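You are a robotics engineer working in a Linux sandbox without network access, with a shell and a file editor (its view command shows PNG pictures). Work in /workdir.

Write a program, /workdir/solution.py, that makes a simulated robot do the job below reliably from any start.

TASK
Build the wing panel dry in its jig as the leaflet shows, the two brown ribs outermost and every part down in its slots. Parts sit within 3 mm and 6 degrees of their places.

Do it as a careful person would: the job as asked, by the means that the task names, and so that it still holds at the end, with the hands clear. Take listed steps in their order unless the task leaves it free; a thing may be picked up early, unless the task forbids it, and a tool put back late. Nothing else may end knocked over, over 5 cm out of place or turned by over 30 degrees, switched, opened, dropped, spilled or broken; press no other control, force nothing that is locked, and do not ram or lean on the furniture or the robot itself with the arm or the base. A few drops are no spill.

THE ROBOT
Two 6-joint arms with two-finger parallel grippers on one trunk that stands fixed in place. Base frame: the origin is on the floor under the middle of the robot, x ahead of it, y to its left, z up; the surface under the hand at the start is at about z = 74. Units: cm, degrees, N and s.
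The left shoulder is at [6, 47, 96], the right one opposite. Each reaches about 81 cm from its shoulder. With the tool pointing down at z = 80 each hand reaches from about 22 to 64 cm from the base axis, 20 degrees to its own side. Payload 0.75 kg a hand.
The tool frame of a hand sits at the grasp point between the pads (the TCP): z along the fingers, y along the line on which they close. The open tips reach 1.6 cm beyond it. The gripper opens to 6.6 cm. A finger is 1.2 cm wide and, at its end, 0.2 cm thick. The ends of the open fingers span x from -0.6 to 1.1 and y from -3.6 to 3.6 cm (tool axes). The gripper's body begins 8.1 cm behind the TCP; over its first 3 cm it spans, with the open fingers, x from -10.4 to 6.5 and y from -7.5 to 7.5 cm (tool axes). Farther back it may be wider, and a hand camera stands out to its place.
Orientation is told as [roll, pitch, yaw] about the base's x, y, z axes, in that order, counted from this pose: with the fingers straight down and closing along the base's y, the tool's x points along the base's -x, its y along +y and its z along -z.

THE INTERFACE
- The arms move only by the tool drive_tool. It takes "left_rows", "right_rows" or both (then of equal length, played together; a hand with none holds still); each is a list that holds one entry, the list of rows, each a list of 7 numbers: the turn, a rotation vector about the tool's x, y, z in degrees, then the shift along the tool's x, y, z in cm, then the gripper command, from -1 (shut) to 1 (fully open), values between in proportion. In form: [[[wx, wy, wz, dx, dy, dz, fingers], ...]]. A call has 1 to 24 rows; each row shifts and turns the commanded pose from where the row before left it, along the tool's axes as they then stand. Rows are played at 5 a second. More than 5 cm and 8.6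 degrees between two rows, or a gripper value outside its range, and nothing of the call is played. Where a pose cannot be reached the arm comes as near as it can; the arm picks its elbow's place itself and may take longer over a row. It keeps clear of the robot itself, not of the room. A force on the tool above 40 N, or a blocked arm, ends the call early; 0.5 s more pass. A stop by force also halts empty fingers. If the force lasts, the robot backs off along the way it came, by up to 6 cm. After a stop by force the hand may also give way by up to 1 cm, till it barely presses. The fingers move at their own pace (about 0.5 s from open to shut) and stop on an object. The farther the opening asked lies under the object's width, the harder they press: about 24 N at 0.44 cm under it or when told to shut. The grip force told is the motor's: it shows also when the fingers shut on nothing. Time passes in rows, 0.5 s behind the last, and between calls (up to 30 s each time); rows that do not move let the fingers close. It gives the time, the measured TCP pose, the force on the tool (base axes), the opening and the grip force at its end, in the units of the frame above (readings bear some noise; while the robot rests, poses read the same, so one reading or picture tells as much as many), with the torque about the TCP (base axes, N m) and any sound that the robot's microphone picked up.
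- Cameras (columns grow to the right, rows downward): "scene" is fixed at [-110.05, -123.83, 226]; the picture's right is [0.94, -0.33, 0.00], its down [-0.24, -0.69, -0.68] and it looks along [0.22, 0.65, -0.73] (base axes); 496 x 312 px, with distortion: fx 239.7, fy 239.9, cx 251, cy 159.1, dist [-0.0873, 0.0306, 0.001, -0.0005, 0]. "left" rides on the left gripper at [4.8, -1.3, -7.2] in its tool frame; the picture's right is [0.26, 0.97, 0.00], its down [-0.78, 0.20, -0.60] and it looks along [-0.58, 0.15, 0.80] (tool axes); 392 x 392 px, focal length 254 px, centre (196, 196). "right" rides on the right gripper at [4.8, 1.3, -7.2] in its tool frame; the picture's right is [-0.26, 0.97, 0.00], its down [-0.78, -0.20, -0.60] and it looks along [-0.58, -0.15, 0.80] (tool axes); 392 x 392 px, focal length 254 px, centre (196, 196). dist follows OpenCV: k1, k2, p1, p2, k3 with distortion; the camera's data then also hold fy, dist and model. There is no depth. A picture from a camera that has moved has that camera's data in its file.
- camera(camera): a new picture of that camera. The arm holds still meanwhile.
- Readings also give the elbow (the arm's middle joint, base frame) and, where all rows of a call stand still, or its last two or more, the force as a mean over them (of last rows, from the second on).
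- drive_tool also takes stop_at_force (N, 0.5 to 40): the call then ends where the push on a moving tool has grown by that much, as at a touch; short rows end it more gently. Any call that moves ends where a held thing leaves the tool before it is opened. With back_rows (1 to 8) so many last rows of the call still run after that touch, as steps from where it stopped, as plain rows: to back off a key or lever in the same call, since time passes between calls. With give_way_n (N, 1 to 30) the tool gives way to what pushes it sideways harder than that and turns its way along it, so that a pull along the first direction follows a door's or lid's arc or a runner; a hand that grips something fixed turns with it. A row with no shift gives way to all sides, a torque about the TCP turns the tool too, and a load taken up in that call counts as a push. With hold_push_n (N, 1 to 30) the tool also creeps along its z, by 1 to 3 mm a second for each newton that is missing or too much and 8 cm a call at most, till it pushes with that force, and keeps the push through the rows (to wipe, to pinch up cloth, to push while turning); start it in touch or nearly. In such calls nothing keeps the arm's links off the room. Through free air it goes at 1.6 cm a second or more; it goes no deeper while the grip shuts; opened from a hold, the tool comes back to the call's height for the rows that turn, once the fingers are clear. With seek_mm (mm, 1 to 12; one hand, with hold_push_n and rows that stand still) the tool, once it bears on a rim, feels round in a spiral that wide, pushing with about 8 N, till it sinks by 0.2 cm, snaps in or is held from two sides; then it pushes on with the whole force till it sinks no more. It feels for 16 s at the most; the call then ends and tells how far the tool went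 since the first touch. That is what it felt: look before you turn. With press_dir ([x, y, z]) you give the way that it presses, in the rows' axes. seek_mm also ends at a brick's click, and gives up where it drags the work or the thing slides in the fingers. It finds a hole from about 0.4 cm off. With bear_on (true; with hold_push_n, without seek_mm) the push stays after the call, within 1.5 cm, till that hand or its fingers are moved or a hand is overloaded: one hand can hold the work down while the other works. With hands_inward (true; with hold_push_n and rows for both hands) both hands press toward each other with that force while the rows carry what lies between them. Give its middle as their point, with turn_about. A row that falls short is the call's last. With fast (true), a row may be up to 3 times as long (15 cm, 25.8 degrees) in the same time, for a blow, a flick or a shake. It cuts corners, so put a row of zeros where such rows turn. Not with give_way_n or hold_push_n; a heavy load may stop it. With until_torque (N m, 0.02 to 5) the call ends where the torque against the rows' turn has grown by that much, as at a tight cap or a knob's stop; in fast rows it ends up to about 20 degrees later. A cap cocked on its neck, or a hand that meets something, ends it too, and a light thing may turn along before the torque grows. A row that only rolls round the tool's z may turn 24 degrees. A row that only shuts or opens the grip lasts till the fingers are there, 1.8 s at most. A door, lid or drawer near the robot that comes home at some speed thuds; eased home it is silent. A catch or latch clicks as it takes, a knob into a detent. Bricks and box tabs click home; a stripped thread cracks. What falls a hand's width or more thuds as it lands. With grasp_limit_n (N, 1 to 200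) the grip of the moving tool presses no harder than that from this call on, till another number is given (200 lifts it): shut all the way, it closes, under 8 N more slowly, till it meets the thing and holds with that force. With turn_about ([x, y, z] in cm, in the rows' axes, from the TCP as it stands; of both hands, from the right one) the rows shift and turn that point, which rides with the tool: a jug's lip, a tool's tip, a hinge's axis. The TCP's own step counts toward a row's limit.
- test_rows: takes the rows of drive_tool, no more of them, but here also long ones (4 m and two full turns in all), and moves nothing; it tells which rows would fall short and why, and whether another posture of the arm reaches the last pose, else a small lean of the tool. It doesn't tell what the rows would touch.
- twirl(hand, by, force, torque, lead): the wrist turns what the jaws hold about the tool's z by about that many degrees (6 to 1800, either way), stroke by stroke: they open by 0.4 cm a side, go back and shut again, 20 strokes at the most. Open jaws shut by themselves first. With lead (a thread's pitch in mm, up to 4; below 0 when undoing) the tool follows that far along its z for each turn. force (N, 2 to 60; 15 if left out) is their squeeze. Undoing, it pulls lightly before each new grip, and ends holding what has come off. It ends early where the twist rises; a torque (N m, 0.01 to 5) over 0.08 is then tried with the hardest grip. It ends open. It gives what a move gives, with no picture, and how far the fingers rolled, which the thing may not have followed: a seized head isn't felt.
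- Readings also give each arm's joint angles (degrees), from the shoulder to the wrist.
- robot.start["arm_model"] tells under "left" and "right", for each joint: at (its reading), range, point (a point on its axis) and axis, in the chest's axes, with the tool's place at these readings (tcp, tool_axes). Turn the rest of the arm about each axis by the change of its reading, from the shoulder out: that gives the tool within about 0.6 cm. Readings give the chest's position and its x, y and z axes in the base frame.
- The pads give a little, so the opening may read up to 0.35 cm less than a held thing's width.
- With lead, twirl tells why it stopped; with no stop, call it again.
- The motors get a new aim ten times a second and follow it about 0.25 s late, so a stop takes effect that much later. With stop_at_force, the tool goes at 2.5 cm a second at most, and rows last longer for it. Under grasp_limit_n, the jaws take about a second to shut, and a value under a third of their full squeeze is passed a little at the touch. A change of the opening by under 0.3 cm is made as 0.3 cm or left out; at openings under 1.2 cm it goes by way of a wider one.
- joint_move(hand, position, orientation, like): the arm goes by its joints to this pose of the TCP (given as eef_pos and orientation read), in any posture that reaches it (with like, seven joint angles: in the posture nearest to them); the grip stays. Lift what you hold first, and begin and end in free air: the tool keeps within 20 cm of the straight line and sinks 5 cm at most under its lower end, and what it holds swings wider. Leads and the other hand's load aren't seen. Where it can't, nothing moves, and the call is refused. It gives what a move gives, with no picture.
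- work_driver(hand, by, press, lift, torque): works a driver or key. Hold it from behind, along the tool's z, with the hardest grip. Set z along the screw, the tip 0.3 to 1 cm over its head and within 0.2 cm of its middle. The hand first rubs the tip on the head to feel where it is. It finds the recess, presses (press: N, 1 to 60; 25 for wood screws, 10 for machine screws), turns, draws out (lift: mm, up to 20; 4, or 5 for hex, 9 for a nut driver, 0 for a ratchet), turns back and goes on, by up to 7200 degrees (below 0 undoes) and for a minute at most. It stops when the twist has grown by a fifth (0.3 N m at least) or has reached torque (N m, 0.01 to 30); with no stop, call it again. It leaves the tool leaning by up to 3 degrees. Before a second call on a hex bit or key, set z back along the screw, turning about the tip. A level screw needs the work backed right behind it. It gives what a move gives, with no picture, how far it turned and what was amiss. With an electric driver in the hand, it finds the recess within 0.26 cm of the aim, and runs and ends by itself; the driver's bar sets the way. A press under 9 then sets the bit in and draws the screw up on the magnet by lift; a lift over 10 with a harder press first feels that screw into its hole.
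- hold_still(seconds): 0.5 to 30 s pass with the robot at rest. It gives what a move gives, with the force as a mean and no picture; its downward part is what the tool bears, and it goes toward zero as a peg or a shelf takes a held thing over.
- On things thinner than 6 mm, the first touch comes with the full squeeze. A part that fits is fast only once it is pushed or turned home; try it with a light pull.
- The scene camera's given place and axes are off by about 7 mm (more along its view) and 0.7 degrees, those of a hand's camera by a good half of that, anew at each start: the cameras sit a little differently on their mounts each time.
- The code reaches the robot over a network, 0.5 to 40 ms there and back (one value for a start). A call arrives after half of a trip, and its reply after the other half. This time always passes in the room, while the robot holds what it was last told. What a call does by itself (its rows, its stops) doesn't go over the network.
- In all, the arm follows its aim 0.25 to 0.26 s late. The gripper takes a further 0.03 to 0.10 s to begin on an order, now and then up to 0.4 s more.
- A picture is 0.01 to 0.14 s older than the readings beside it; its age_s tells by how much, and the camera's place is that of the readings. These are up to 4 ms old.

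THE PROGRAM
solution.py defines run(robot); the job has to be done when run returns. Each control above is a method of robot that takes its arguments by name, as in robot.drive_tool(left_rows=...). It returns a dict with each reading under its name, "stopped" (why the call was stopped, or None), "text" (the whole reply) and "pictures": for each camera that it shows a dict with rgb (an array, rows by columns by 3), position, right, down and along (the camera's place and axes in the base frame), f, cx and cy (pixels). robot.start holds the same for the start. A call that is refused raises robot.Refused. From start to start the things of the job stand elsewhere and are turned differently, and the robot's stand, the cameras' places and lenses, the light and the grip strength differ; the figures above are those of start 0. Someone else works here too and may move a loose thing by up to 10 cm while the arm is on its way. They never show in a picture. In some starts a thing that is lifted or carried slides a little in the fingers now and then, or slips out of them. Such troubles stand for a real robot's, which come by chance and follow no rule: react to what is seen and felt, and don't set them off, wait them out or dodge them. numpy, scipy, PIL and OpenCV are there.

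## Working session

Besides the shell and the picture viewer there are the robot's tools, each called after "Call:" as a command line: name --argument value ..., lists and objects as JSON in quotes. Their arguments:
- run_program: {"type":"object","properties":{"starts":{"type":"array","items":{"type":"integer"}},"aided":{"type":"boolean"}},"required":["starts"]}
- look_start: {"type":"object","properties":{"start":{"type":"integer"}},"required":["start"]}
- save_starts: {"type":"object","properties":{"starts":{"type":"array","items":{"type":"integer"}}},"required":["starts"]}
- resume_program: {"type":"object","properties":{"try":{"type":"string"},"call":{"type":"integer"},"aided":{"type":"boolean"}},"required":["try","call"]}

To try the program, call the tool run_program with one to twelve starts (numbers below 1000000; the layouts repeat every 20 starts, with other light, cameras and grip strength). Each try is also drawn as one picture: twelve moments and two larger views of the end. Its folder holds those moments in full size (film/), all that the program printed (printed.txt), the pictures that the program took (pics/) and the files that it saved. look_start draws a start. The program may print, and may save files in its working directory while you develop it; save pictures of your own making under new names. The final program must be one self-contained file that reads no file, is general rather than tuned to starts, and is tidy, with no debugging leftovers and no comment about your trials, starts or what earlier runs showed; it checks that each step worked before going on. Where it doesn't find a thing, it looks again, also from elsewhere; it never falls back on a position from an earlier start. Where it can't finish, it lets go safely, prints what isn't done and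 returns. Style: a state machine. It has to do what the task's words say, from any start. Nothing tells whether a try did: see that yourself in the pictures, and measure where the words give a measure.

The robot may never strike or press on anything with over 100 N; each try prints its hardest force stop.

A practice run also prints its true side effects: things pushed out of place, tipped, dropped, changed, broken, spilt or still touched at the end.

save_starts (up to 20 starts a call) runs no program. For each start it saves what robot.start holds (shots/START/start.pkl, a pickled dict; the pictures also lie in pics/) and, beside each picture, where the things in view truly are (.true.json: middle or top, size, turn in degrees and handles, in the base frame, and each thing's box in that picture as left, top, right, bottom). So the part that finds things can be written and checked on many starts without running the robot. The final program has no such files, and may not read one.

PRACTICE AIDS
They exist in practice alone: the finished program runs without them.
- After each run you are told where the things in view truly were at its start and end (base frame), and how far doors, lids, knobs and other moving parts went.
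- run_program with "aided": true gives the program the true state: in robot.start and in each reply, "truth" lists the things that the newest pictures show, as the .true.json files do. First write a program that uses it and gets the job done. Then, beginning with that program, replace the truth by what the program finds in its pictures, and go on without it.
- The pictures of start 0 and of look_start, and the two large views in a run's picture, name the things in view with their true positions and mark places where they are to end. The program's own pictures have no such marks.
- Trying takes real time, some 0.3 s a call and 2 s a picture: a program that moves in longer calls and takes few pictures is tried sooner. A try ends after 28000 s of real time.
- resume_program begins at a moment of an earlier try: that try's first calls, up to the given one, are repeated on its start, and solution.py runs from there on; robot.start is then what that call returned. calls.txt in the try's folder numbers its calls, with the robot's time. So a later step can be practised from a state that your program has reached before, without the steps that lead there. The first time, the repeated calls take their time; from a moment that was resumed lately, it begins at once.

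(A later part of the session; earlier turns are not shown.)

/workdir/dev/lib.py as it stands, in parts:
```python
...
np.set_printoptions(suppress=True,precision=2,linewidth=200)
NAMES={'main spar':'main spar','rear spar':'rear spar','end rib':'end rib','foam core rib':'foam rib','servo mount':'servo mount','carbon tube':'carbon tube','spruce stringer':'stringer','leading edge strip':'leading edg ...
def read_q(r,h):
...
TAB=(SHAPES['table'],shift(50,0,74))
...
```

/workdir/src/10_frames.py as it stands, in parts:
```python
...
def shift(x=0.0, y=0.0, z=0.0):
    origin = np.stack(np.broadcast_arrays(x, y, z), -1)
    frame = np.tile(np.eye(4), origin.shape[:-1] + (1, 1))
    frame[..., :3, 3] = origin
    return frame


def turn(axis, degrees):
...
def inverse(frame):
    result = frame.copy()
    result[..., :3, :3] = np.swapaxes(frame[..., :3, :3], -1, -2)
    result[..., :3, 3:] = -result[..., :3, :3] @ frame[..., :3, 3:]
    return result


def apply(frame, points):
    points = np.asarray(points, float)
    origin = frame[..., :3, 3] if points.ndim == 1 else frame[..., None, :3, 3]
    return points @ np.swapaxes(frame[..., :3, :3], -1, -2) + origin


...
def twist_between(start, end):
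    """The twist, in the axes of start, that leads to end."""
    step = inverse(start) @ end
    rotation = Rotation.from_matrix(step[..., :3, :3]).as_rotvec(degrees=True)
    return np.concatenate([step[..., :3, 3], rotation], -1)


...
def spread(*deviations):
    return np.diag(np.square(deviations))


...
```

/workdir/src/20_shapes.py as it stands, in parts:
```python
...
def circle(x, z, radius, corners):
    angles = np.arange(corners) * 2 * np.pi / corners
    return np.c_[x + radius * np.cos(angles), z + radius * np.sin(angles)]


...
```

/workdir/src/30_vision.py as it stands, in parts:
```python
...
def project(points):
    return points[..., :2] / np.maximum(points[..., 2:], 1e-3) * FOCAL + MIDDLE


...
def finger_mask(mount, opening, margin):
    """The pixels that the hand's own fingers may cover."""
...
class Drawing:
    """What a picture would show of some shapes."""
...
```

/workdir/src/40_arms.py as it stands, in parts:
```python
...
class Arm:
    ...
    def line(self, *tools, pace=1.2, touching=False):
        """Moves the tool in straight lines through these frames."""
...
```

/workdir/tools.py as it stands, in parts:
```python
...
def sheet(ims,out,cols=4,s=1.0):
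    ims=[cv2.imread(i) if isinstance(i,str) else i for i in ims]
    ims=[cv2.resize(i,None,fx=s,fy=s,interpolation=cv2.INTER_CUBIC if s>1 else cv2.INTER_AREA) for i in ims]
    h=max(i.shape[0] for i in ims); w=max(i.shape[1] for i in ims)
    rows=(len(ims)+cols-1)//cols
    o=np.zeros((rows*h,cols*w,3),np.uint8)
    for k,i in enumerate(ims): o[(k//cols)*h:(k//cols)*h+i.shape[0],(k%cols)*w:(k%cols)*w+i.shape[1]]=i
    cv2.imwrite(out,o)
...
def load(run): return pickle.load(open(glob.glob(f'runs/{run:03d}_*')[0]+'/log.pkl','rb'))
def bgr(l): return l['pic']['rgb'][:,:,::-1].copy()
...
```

View /workdir/start0/pics/000_scene.png

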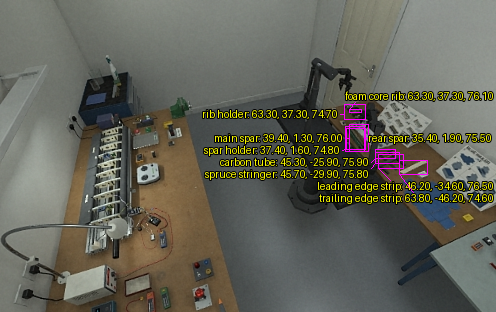

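View /workdir/start0/pics/000_right.png

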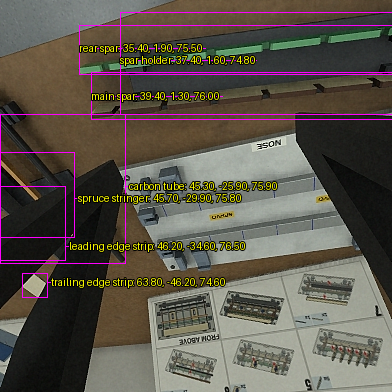

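```bash
cd /workdir && cat solution.py; ls shots/0 shots/0/pics runs/005_start2 runs/005_start2/film; cat shots/0/pics/*scene*.true.json | head -80; nproc; free -m
```

```text
import numpy as np
from scipy.spatial.transform import Rotation as Rot
def rx(a): c,s=np.cos(a),np.sin(a); return np.array([[1,0,0],[0,c,-s],[0,s,c]])
def ry(a): c,s=np.cos(a),np.sin(a); return np.array([[c,0,s],[0,1,0],[-s,0,c]])
def rz(a): c,s=np.cos(a),np.sin(a); return np.array([[c,-s,0],[s,c,0],[0,0,1]])
UP=np.hypot(6,30); OFF=np.arctan2(6,30); FORE=30.0; HAND=19.97
def fk(h,q):
    sg=1 if h=='right' else -1
    a=np.radians(q)
    R=rz(sg*a[0]); p=np.array([6,-47*sg,96.])
    p=p+R@ry(a[1]+OFF)@[0,0,UP]
    R=R@ry(a[1]+a[2]); p=p+R@[0,0,FORE]
    R=R@rz(sg*a[3])@ry(a[4])@rz(sg*a[5])
    return p+R@[0,0,HAND],R
LO=np.array([-175,-104,14,-175,-105,-175.]); HI=np.array([175,70,178,175,126,175.])
def ik(h,p,R,flip=False):
    sg=1 if h=='right' else -1
    d=p-HAND*R[:,2]-[6,-47*sg,96.]
    r=np.hypot(d[0],d[1]); D=np.hypot(r,d[2])
    c=(D*D-UP*UP-FORE*FORE)/(2*UP*FORE)
    if abs(c)>1: return None
    e=np.arccos(c); az=np.arctan2(d[1],d[0])
    u=np.arctan2(r,d[2])-np.arctan2(FORE*np.sin(e),UP+FORE*c)
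    M=(rz(az)@ry(u+e)).T@R
    b=np.arccos(np.clip(M[2,2],-1,1)); s=-1 if flip else 1
    a4=np.arctan2(s*M[1,2],s*M[0,2]); a6=np.arctan2(s*M[2,1],-s*M[2,0])
    return np.degrees([sg*az,u-OFF,e+OFF,sg*a4,s*b,sg*a6])
def margin(q): return -99 if q is None else min((q-LO).min(),(HI-q).min())
import pickle
R0=np.diag([-1.,1,-1])
def ori2R(o): return Rot.from_euler('xyz',o,degrees=True).as_matrix()@R0
def R2ori(R): return Rot.from_matrix(R@R0).as_euler('xyz',degrees=True)
LOG=[]
HP=np.array([[0,3.6,1.6],[0,-3.6,1.6],[-10.4,2.5,-9],[-10.4,-2.5,-9],[-10.4,0,-13],[3,7.5,-8.1],[3,-7.5,-8.1],[-3,7.5,-8.1],[-3,-7.5,-8.1],[6.5,3,-7],[6.5,-3,-7],[3,0,-22],[-3,0,-22],[0,3,-22],[0,-3,-22]])
CAMP={'left':np.array([4.8,-1.3,-7.2]),'right':np.array([4.8,1.3,-7.2])}
CAMR={'left':Rot.from_rotvec([-31.18,-23.96,72.45],degrees=True).as_matrix(),'right':Rot.from_rotvec([-25.71,-33.38,100.83],degrees=True).as_matrix()}
def clear(h,q,floor):
    p,R=fk(h,q); P=p+HP@R.T
    return min((P[:,2]-floor).min(),(65+0.45*(P[:,2]-74)-P[:,0]).min() if True else 9, (P[:,0]-20).min())
class Arm:
    def __init__(s,robot,h):
        s.robot=robot; s.h=h; s.r=robot.start; s.g=1
        s.q=ik(h,np.array(s.r[h+'_eef_pos']),ori2R(s.r[h+'_orientation']))
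    def play(s,qs,g=None,**kw):
        s.g=s.g if g is None else g
        p,R=fk(s.h,s.q); rows=[]
        for q in qs:
            p1,R1=fk(s.h,q)
            rows.append([float(x) for x in(*Rot.from_matrix(R.T@R1).as_rotvec(degrees=True),*(R.T@(p1-p)),s.g)]); p,R=p1,R1
        for i in range(0,len(rows),24):
            s.r=s.robot.drive_tool(**{s.h+'_rows':[rows[i:i+24]]},**kw)
            if s.r['stopped'] or 'out of reach' in s.r['text']:
                print('STOP',s.r['stopped'],s.r['text'][-400:]); raise SystemExit
        s.q=np.array(qs[-1])
    def goq(s,q,floor=80):
        t=np.linspace(0,1,200)[:,None]
        for b in range(0,60,4):
            Q=s.q+(q-s.q)*t; Q[:,1]-=b*np.sin(np.pi*t[:,0])**0.7
            lim=min(0,clear(s.h,s.q,floor),clear(s.h,q,floor))-0.01
            if all(clear(s.h,x,floor)>=lim for x in Q[::5]): break
        out=[]; p,R=fk(s.h,s.q)
        for k in range(1,200):
            p1,R1=fk(s.h,Q[k])
            if k==199 or np.linalg.norm(p1-p)>3 or Rot.from_matrix(R.T@R1).magnitude()>0.105:
                out.append(Q[k]); p,R=p1,R1
        s.play(out+[Q[-1]])
    def snap(s,tag=''):
        r=s.robot.camera(camera=s.h); pic=r['pictures'][s.h]
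        LOG.append(dict(tag=tag,hand=s.h,pic=pic,read={k:v for k,v in s.r.items() if k not in('pictures','truth')},truth=r.get('truth'),cmd=s.q,g=s.g))
        pickle.dump(LOG,open('log.pkl','wb'))
        return pic
def view(h,target,dist,az,el,floor=79.5,qprev=None):
    """camera at azimuth az, elevation el from target; target a bit toward picture top"""
    a,e=np.radians([az,el]); d=np.array([np.cos(a)*np.cos(e),np.sin(a)*np.cos(e),np.sin(e)])
    c=np.array(target)+dist*d; best=None
    x=np.cross(d,[0,0.01,1]); x/=np.linalg.norm(x); B=np.array([x,np.cross(-d,x),-d]).T
    for roll,off in [(r,o) for r in range(0,360,10) for o in(0,-12,-22)]:
        C=B@rz(np.radians(roll))@rx(np.radians(off))
        R=C@CAMR[h].T; p=c-R@CAMP[h]; q=ik(h,p,R)
        if margin(q)<4 or q[4]<20 or abs(q[3])>100 or clear(h,q,floor)<0: continue
        sc=min(clear(h,q,floor),2)+min(margin(q),15)*0.2-(0 if qprev is None else 0.01*abs(q-qprev).max())
        if best is None or sc>best[0]: best=(sc,q)
    return None if best is None else best[1]
PARK={'left':ik('left',np.array([32,55,100.]),R0),'right':ik('right',np.array([32,-55,100.]),R0)}
def run(robot):
    A={h:Arm(robot,h) for h in('left','right')}
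    for h in A: A[h].goq(PARK[h])
    def shot(tag):
        A['left'].r=A['right'].r=robot.hold_still(seconds=0.5); A['left'].snap(tag)
    P=np.array([34,-12,92.])
    A['right'].goq(ik('right',P,R0))
    for dist,tz in((27,101),(21,95)):
        for el in(0,5,10,15,20,30):
            q=view('left',[34,-12,tz],dist,90,el)
            if q is not None: break
        print(el,q)
        A['left'].goq(q)
        for yaw,g in((0,1),(45,1),(90,1),(90,-0.5),(90,-1),(0,-1),(-45,-1),(-90,-1),(-90,1)):
            if dist<22 and yaw in(-45,-90): continue
            A['right'].g=g; A['right'].goq(ik('right',P,rz(np.radians(-yaw))@R0)); A['right'].play([A['right'].q]*3); shot(f'{yaw} {g}')
        A['right'].goq(ik('right',P,R0))
runs/005_start2:
calls.txt
film
film.png
log.pkl
pics
printed.txt
solution.py

runs/005_start2/film:
00_0s.png
01_27s.png
02_55s.png
03_76s.png
04_101s.png
05_130s.png
06_163s.png
07_214s.png
08_269s.png
09_322s.png
10_402s.png
11_482s.png

shots/0:
pics
start.pkl

shots/0/pics:
000_left.json
000_left.png
000_left.true.json
000_right.json
000_right.png
000_right.true.json
000_scene.json
000_scene.png
000_scene.true.json
{"time_s": 0.0, "things": [{"name": "main spar", "centre": [39.4, 1.3, 76.0], "size": [35.0, 0.5, 2.9], "yaw": -98.0, "tilt": 0, "foot_top_z": [74.6, 77.5], "box": [349, 124, 368, 151]}, {"name": "rear spar", "centre": [35.4, 1.9, 75.5], "size": [35.0, 0.5, 1.8], "yaw": -98.0, "tilt": 0, "foot_top_z": [74.6, 76.4], "box": [345, 126, 364, 151]}, {"name": "end rib", "centre": [63.7, 40.8, 76.1], "size": [0.6, 13.3, 3.0], "yaw": -96.0, "tilt": 0, "foot_top_z": [74.6, 77.6]}, {"name": "foam core rib", "centre": [64.4, 47.7, 76.1], "size": [0.6, 13.3, 3.0], "yaw": -96.0, "tilt": 0, "foot_top_z": [74.6, 77.6]}, {"name": "foam core rib", "centre":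 [64.1, 44.3, 76.1], "size": [0.6, 13.3, 3.0], "yaw": -96.0, "tilt": 0, "foot_top_z": [74.6, 77.6]}, {"name": "foam core rib", "centre": [63.3, 37.3, 76.1], "size": [0.6, 13.3, 3.0], "yaw": -96.0, "tilt": 0, "foot_top_z": [74.6, 77.6], "box": [349, 109, 361, 112]}, {"name": "foam core rib", "centre": [62.9, 33.8, 76.1], "size": [0.6, 13.3, 3.0], "yaw": -96.0, "tilt": 0, "foot_top_z": [74.6, 77.6]}, {"name": "end rib", "centre": [62.5, 30.4, 76.1], "size": [0.6, 13.3, 3.0], "yaw": -96.0, "tilt": 0, "foot_top_z": [74.6, 77.6]}, {"name": "servo mount", "centre": [43.4, 47.4, 75.5], "size": [4.2, 6.8, 3.0], "yaw": -30.0, "tilt": 0, "foot_top_z": [74.0, 76.9]}, {"name": "servo mount", "centre": [39.5, 25.4, 75.5], "size": [4.2, 6.8, 3.0], "yaw": -12.0, "tilt": 0, "foot_top_z": [74.0, 76.9]}, {"name": "carbon tube", "centre": [45.3, -25.9, 75.9], "size": [32.6, 1.0, 1.0], "yaw": 6.0, "tilt": 0, "foot_top_z": [75.4, 76.4], "box": [375, 149, 395, 158]}, {"name": "spruce stringer", "centre": [45.7, -29.9, 75.8], "size": [32.6, 0.6, 0.8], "yaw": 6.0, "tilt": 0, "foot_top_z": [75.4, 76.2], "box": [375, 152, 399, 163]}, {"name": "leading edge strip", "centre": [46.2, -34.6, 76.5], "size": [30.6, 1.8, 2.3], "yaw": 6.0, "tilt": 0, "foot_top_z": [75.4, 77.7], "box": [378, 154, 403, 168]}, {"name": "trailing edge strip", "centre": [63.8, -46.2, 74.6], "size": [30.6, 3.8, 1.3], "yaw": 6.0, "tilt": 0, "foot_top_z": [74.0, 75.3], "box": [399, 160, 427, 174]}, {"name": "spar holder", "centre": [37.4, 1.6, 74.8], "size": [27.0, 6.4, 1.7], "yaw": -98.0, "tilt": 0, "foot_top_z": [74.0, 75.7], "box": [346, 128, 365, 149]}, {"name": "rib holder", "centre": [63.3, 37.3, 74.7], "size": [23.6, 13.2, 1.5], "yaw": -96.0, "tilt": 0, "foot_top_z": [74.0, 75.5], "box": [344, 104, 365, 119]}]}2
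               total        used        free      shared  buff/cache   available
Mem:            3984         235        3823          13          97        3749
Swap:              0           0           0
```

```bash
cd /workdir && python3 -c "
from tools import *
L=load(5); print(len(L)); print([ (i,l['hand'][0],l['tag']) for i,l in enumerate(L)])
sheet([bgr(l) for l in L[::5]][:24],'tmp/a.png',6,0.8)
"
```

```text
115
[(0, 'l', 'finger'), (1, 'l', 'finger'), (2, 'l', 'finger'), (3, 'l', 'finger'), (4, 'l', 'finger'), (5, 'l', 'finger'), (6, 'l', 'jig'), (7, 'l', 'jig'), (8, 'l', 'jig'), (9, 'l', 'jig'), (10, 'l', 'jig'), (11, 'l', 'jig'), (12, 'l', 'jig'), (13, 'l', 'jig'), (14, 'l', 'jig'), (15, 'l', 'jig'), (16, 'l', 'jig'), (17, 'l', 'jig'), (18, 'l', 'jig'), (19, 'l', 'jig'), (20, 'l', 'jig'), (21, 'l', 'jig'), (22, 'l', 'jig'), (23, 'l', 'jig'), (24, 'l', 'jig'), (25, 'l', 'jig'), (26, 'l', 'jig'), (27, 'l', 'jig'), (28, 'l', 'jig'), (29, 'l', 'jig'), (30, 'l', 'jig'), (31, 'l', 'jig'), (32, 'l', 'jig'), (33, 'l', 'jig'), (34, 'l', 'jig'), (35, 'l', 'rib'), (36, 'l', 'rib'), (37, 'l', 'rib'), (38, 'l', 'rib'), (39, 'l', 'rib'), (40, 'l', 'rib'), (41, 'l', 'rib'), (42, 'l', 'rib'), (43, 'l', 'rib'), (44, 'l', 'rib'), (45, 'l', 'servo'), (46, 'l', 'servo'), (47, 'l', 'servo'), (48, 'l', 'servo'), (49, 'l', 'spar'), (50, 'l', 'spar'), (51, 'l', 'spar'), (52, 'l', 'spar'), (53, 'l', 'spar'), (54, 'l', 'spar'), (55, 'l', 'spar'), (56, 'l', 'spar'), (57, 'r', 'finger'), (58, 'r', 'finger'), (59, 'r', 'finger'), (60, 'r', 'finger'), (61, 'r', 'finger'), (62, 'r', 'finger'), (63, 'r', 'jig'), (64, 'r', 'jig'), (65, 'r', 'jig'), (66, 'r', 'jig'), (67, 'r', 'jig'), (68, 'r', 'jig'), (69, 'r', 'jig'), (70, 'r', 'jig'), (71, 'r', 'jig'), (72, 'r', 'jig'), (73, 'r', 'jig'),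 (74, 'r', 'jig'), (75, 'r', 'jig'), (76, 'r', 'jig'), (77, 'r', 'jig'), (78, 'r', 'jig'), (79, 'r', 'jig'), (80, 'r', 'jig'), (81, 'r', 'jig'), (82, 'r', 'jig'), (83, 'r', 'jig'), (84, 'r', 'jig'), (85, 'r', 'jig'), (86, 'r', 'jig'), (87, 'r', 'jig'), (88, 'r', 'jig'), (89, 'r', 'jig'), (90, 'r', 'jig'), (91, 'r', 'jig'), (92, 'r', 'jig'), (93, 'r', 'jig'), (94, 'r', 'spar'), (95, 'r', 'spar'), (96, 'r', 'spar'), (97, 'r', 'spar'), (98, 'r', 'strip'), (99, 'r', 'strip'), (100, 'r', 'strip'), (101, 'r', 'strip'), (102, 'r', 'strip'), (103, 'r', 'strip'), (104, 'r', 'strip'), (105, 'r', 'strip'), (106, 'r', 'strip'), (107, 'r', 'strip'), (108, 'r', 'strip'), (109, 'r', 'strip'), (110, 'r', 'strip'), (111, 'r', 'strip'), (112, 'r', 'strip'), (113, 'r', 'strip'), (114, 'r', 'strip')]
```

View /workdir/tmp/a.png

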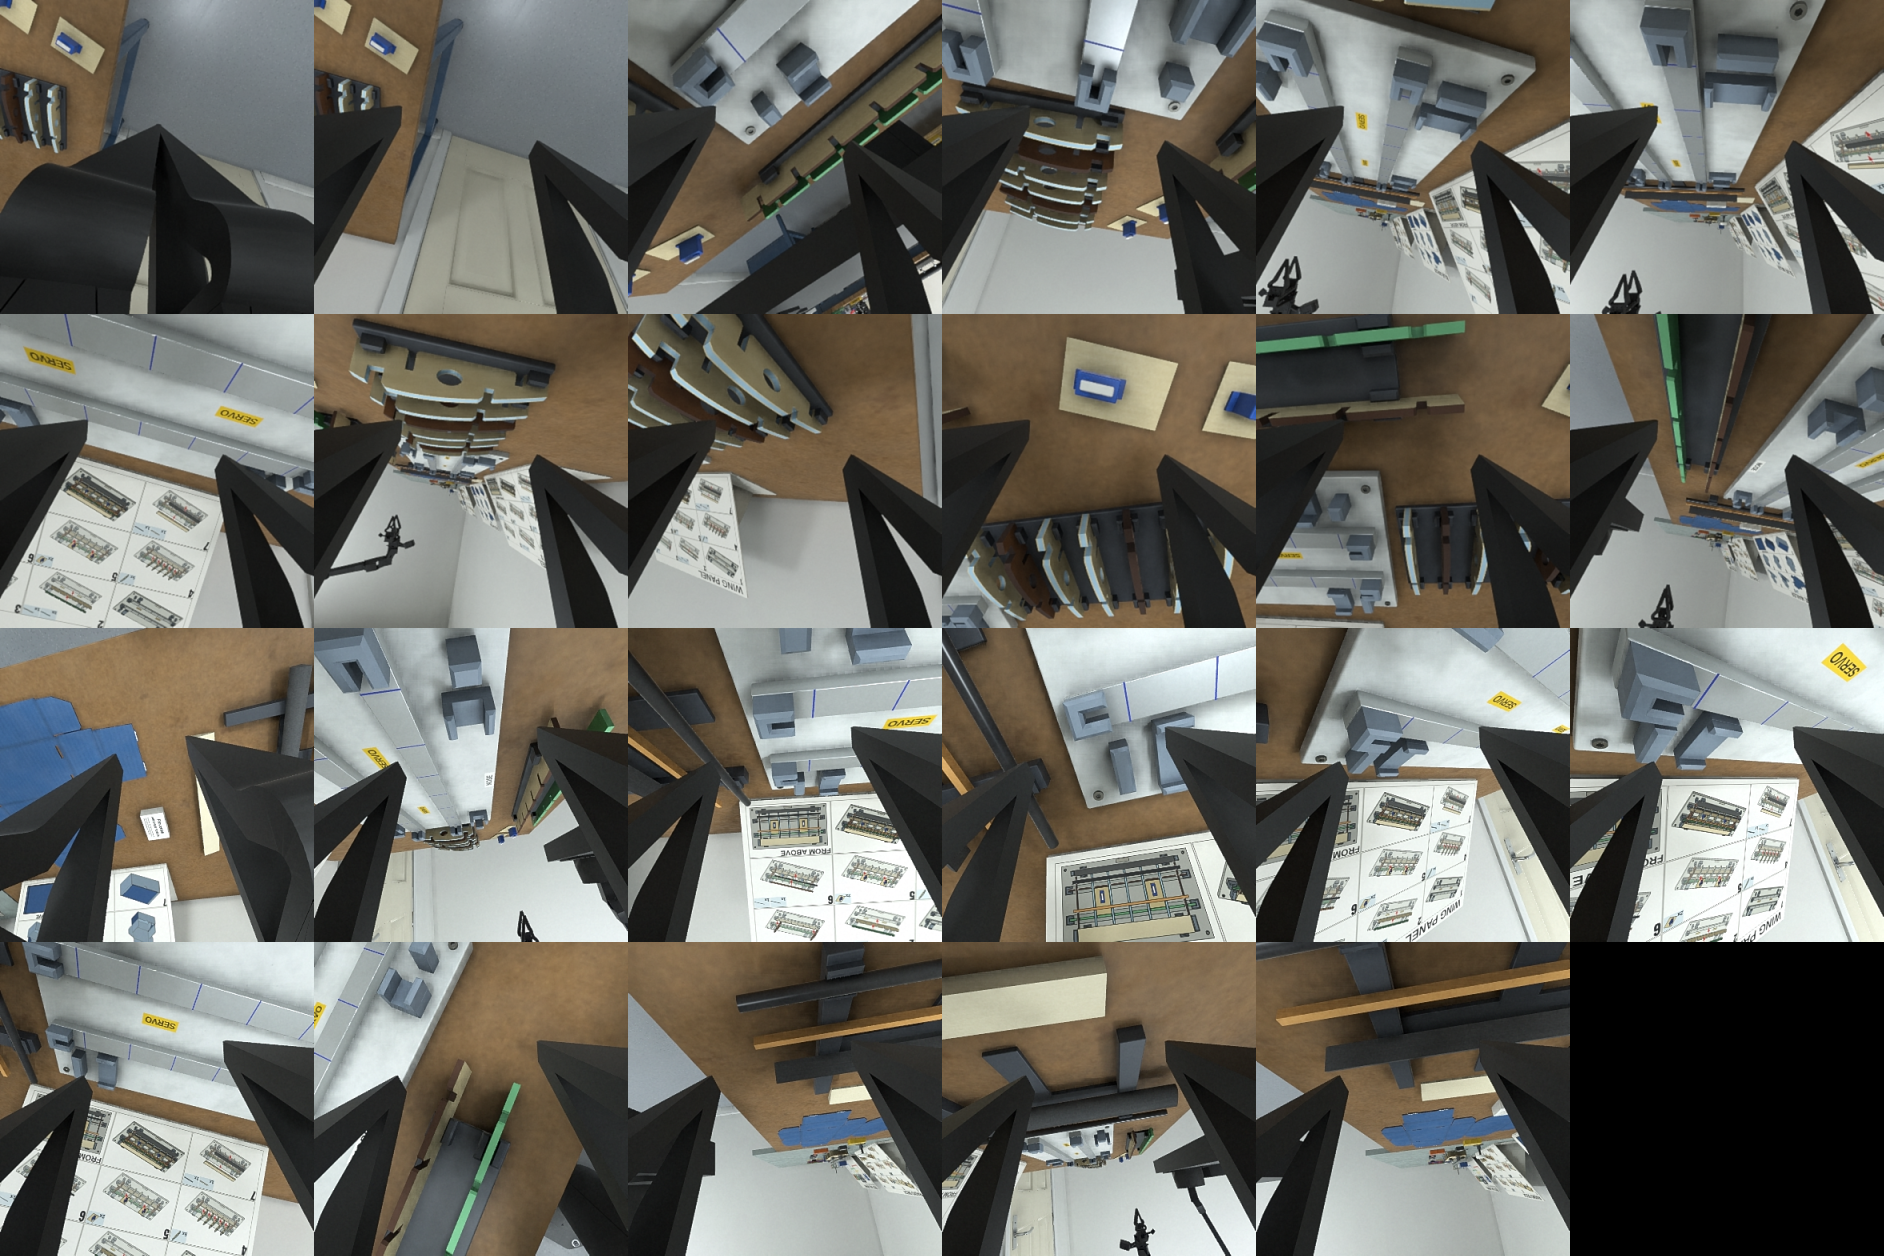

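```bash
cd /workdir && python3 - <<'E'
import sys; sys.path.insert(0,'dev')
from lib import *
from tools import *
L=load(5); B=pickle.load(open('tmp/ba.pkl','rb')); print(type(B), [type(b) for b in B] if isinstance(B,(list,tuple)) else list(B)[:5])
print({k:v for k,v in L[35]['pic'].items() if k!='rgb'}); print(L[35]['read'])
print([t for t in L[35]['truth'] if 'rib' in t['name']])
sheet([bgr(L[i]) for i in (35,36,37,38,39,40)],'tmp/a.png',3,1.6)
E
cat dev/ba.py | tail -30
```

```text
<class 'tuple'> [<class 'dict'>, <class 'numpy.ndarray'>, <class 'dict'>]
{'position': array([49.9 , 52.44, 84.03]), 'right': array([ 0.99,  0.08, -0.15]), 'down': array([ 0.16, -0.13,  0.98]), 'along': array([ 0.06, -0.99, -0.14]), 'f': 254.4, 'cx': 196.0, 'cy': 196.0, 'age_s': 0.108}
{'stopped': None, 'text': "clock: 142.7\nleft_eef_pos: [50.49, 43.69, 82.42]\nleft_orientation: [3.1, -45.9, -97.7]\nleft_wrist_force: [0.5, -0.8, 2.1]\nleft_torque: [0.1, 0.03, 0.08]\nleft_width: 6.61\nleft_finger_force: 0.1\nleft_joint angles: [-13.7, 39.2, 0.0, 90.5, 45.7, 73.6, -133.0]\nleft_elbow: [28.91, 52.58, 115.51]\nright_eef_pos: [32.02, -54.87, 99.77]\nright_orientation: [1.4, 0.1, 0.2]\nright_wrist_force: [1.0, -0.1, 0.3]\nright_torque: [-0.04, -0.01, 0.01]\nright_width: 6.61\nright_finger_force: 0.0\nright_joint angles: [-17.8, -14.7, 0.0, 117.8, 1.4, 77.5, -18.3]\nright_elbow: [4.19, -46.38, 126.5]\nleft joints allow a turn about the tool's z of: [40.0, -300.0]\nchest position: [-0.01, -0.02, 95.99]\nchest axes: [[1.0, 0.0, 0.0], [0.0, 1.0, 0.0], [0.0, 0.0, 1.0]]", 'clock': 142.7, 'left_eef_pos': [50.49, 43.69, 82.42], 'left_orientation': [3.1, -45.9, -97.7], 'left_wrist_force': [0.5, -0.8, 2.1], 'left_torque': [0.1, 0.03, 0.08], 'left_width': 6.61, 'left_finger_force': 0.1, 'left_joint angles':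 [-13.7, 39.2, 0.0, 90.5, 45.7, 73.6, -133.0], 'left_elbow': [28.91, 52.58, 115.51], 'right_eef_pos': [32.02, -54.87, 99.77], 'right_orientation': [1.4, 0.1, 0.2], 'right_wrist_force': [1.0, -0.1, 0.3], 'right_torque': [-0.04, -0.01, 0.01], 'right_width': 6.61, 'right_finger_force': 0.0, 'right_joint angles': [-17.8, -14.7, 0.0, 117.8, 1.4, 77.5, -18.3], 'right_elbow': [4.19, -46.38, 126.5], "left joints allow a turn about the tool's z of": [40.0, -300.0], 'chest position': [-0.01, -0.02, 95.99], 'chest axes': [[1.0, 0.0, 0.0], [0.0, 1.0, 0.0], [0.0, 0.0, 1.0]]}
[{'name': 'end rib', 'centre': [50.0, 32.7, 76.1], 'size': [0.6, 13.3, 3.0], 'yaw': -87.0, 'tilt': 0, 'foot_top_z': [74.6, 77.6]}, {'name': 'foam core rib', 'centre': [49.6, 39.7, 76.1], 'size': [0.6, 13.3, 3.0], 'yaw': -87.0, 'tilt': 0, 'foot_top_z': [74.6, 77.6]}, {'name': 'foam core rib', 'centre': [49.8, 36.2, 76.1], 'size': [0.6, 13.3, 3.0], 'yaw': -87.0, 'tilt': 0, 'foot_top_z': [74.6, 77.6]}, {'name': 'foam core rib', 'centre': [50.2, 29.2, 76.1], 'size': [0.6, 13.3, 3.0], 'yaw': -87.0, 'tilt': 0, 'foot_top_z': [74.6, 77.6]}, {'name': 'foam core rib', 'centre': [50.4, 25.7, 76.1], 'size': [0.6, 13.3, 3.0], 'yaw': -87.0, 'tilt': 0, 'foot_top_z': [74.6, 77.6]}, {'name': 'foam core rib', 'centre': [50.8, 18.7, 76.1], 'size': [0.6, 13.3, 3.0], 'yaw': -87.0, 'tilt': 0, 'foot_top_z': [74.6, 77.6]}, {'name': 'end rib', 'centre': [50.6, 22.2, 76.1], 'size': [0.6, 13.3, 3.0], 'yaw': -87.0, 'tilt': 0, 'foot_top_z': [74.6, 77.6]}, {'name': 'rib holder', 'centre': [50.2, 29.2, 74.7], 'size': [23.6, 13.2, 1.5], 'yaw': -87.0, 'tilt': 0, 'foot_top_z': [74.0, 75.5]}]
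            d=D[:,ee[:,0]]*(1-t[m,None])+D[:,ee[:,1]]*t[m,None]
            G[m,:len(keys)]=np.einsum('kij,ij->ik',d,gl)
            gw=g[m]@cam[:3,:3].T; r=app(cam,P[m])[:,:2]-O[j-1,:2]; o=len(keys)+3*(j-1)
            G[m,o]=gw[:,0]; G[m,o+1]=gw[:,1]; G[m,o+2]=(r[:,0]*gw[:,1]-r[:,1]*gw[:,0])*np.pi/180
        data.append((k,pos,w,-J,G))
    x=np.zeros(ng); xc={k:np.zeros(6) for k in idx}
    so=np.tile([0.03,0.03,0.3],len(OBJ)); so[:3]=10
    pg=np.r_[np.full(len(keys),1/0.3**2),1/so**2]; g0=np.r_[[par[k]-PAR[k] for k in keys],(O-O0)[:,[0,1,3]].ravel()]
    pc=np.diag(1/np.repeat([1.0,0.06],3)**2)
    for s in np.geomspace(max(sig,R/3),sig,5):
        H=np.diag(pg); bb=-pg*g0; back=[]
        for k,pos,w,J,G in data:
            tgt,ww,q=soft(pos,w,J@xc[k]+G@x,s); W=ww/(4*max(s,1)**2); Q[k]=q.mean()
            A=np.linalg.inv(J.T@(J*W[:,None])+pc); B=J.T@(G*W[:,None]); r=J.T@(W*tgt)-pc@log6(inv(camfk(L[k]))@cams[k])
            H+=G.T@(G*W[:,None])-B.T@A@B; bb+=G.T@(W*tgt)-B.T@A@r; back.append((k,A,B,r))
        x=np.linalg.solve(H,bb)
        for k,A,B,r in back: xc[k]=A@(r-B@x)
    for i,k in enumerate(keys): par[k]+=x[i]
    O[:,[0,1,3]]+=x[len(keys):].reshape(-1,3)
    for k in idx: cams[k]=cams[k]@exp6(xc[k])
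    print('step',R,np.mean(list(Q.values())),abs(x[:len(keys)]).max(),flush=True)
    return Q,np.sqrt(np.diag(np.linalg.inv(H)))
def save(): pickle.dump((par,O,cams),open('tmp/ba.pkl','wb'))
if __name__=='__main__':
    for rep in range(1):
        retrack(idx)
        for R,sig in((6,1.5),(4,1),(4,0.7),(3,0.6),(3,0.6)): Q,sd=step(R,sig)
    save()
    print(' '.join(f'{k}={par[k]:.2f}'+('?' if sd[i]>0.03 else '') for i,k in enumerate(keys)))
    print(' '.join(f'{k}:{q:.2f}' for k,q in Q.items())); print(O-O0)
```

View /workdir/tmp/a.png

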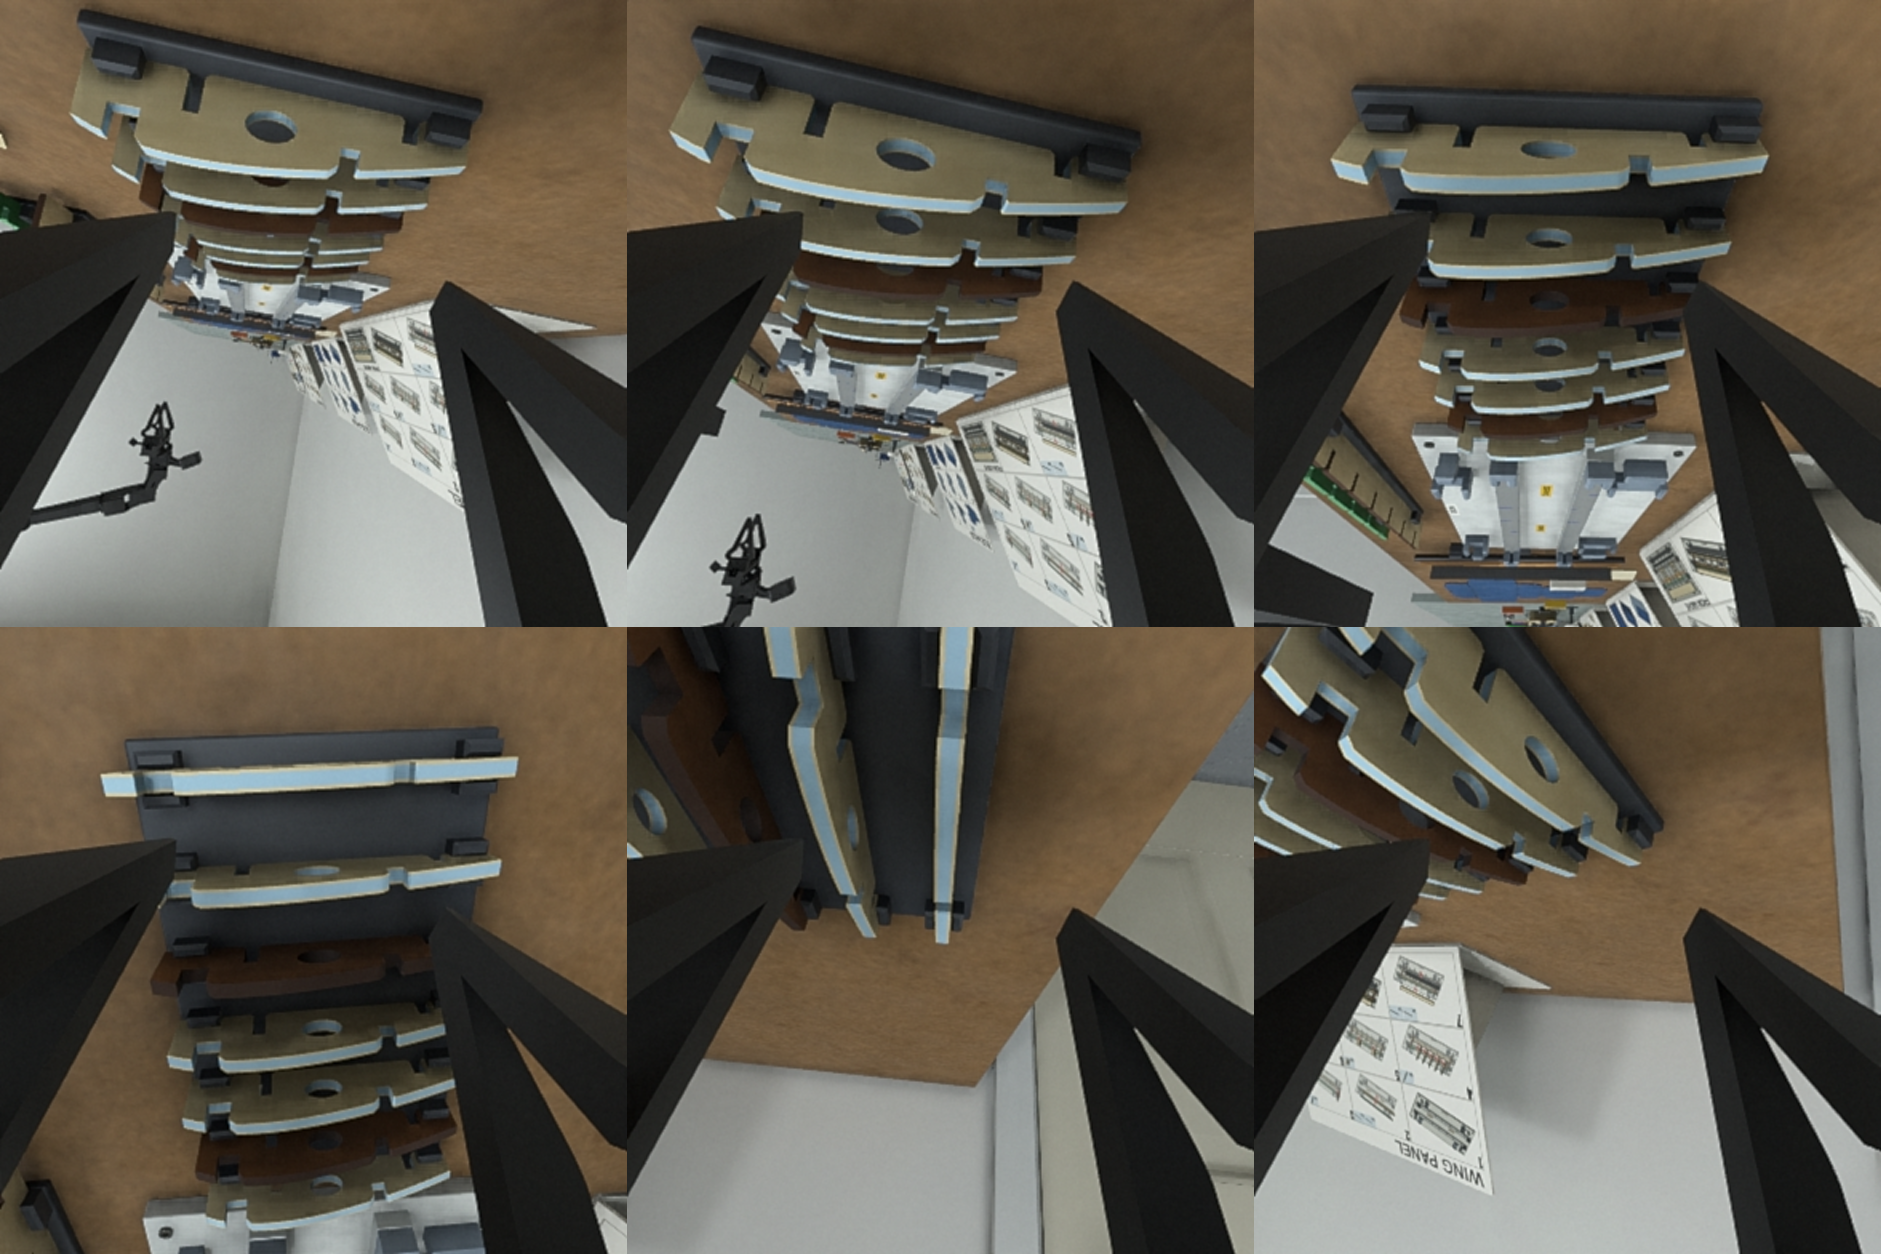

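```bash
cd /workdir && python3 - <<'E'
import sys; sys.path.insert(0,'dev')
from lib import *
from tools import *
L=load(5); par,O,cams=pickle.load(open('tmp/ba.pkl','rb'))
class Fixed(Picture):
    def __init__(s,i): s.rgb=L[i]['pic']['rgb'].astype(np.float32); s.cam=cams[i]; s.i=i
    camera=property(lambda s:s.cam)
    def hidden(s): return finger_mask(CAMERA_MOUNT['left'],6.6,16)
pics=[Fixed(i) for i in (35,36,37,38,39,40)]
H=shift(50.2,29.2,74)@turn('z',3)
B=[Drawing(p,[TAB,(SHAPES['rib holder'],H)]) for p in pics]
f=fit(SHAPES['foam rib'],H@shift(0,10.5,0.58),spread(.3,.3,.1,1,1,1),B,12); print(f.score,f.count,twist_between(H,f.pose))
S=90; X,Z=np.meshgrid(np.arange(-7.5,7.5,1/S),np.arange(3.5,-0.5,-1/S)); out=[]
for p in (pics[0],pics[1],pics[5]):
    P=np.stack([X,X*0+0.3,Z],-1).reshape(-1,3)
    uv=project(apply(inverse(p.cam)@f.pose,P)).reshape(X.shape+(2,)).astype(np.float32)
    im=cv2.remap(p.rgb[:,:,::-1].copy(),uv,None,cv2.INTER_CUBIC); im=(255*(np.clip(im,0,255)/255)**0.7).astype(np.uint8)
    V=SHAPES['foam rib'].vertices; V=V[V[:,1]>0]
    cv2.polylines(im,[np.round(np.c_[(V[:,0]+7.5)*S,(3.5-V[:,2])*S]).astype(np.int32)],True,(0,0,255),1)
    for x in range(-7,8): cv2.line(im,(int((x+7.5)*S),0),(int((x+7.5)*S),10),(0,255,255)); cv2.putText(im,str(x),(int((x+7.5)*S)-5,24),0,0.5,(0,255,255))
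    cv2.circle(im,(int((7.5-0.25)*S),int((3.5-1.45)*S)),int(0.75*S),(0,0,255))
    out.append(im)
sheet(out,'tmp/a.png',1)
E
```

```text
0.5611122270018591 1252 [-0.04 10.51  0.59  0.19  0.04  0.13]
```

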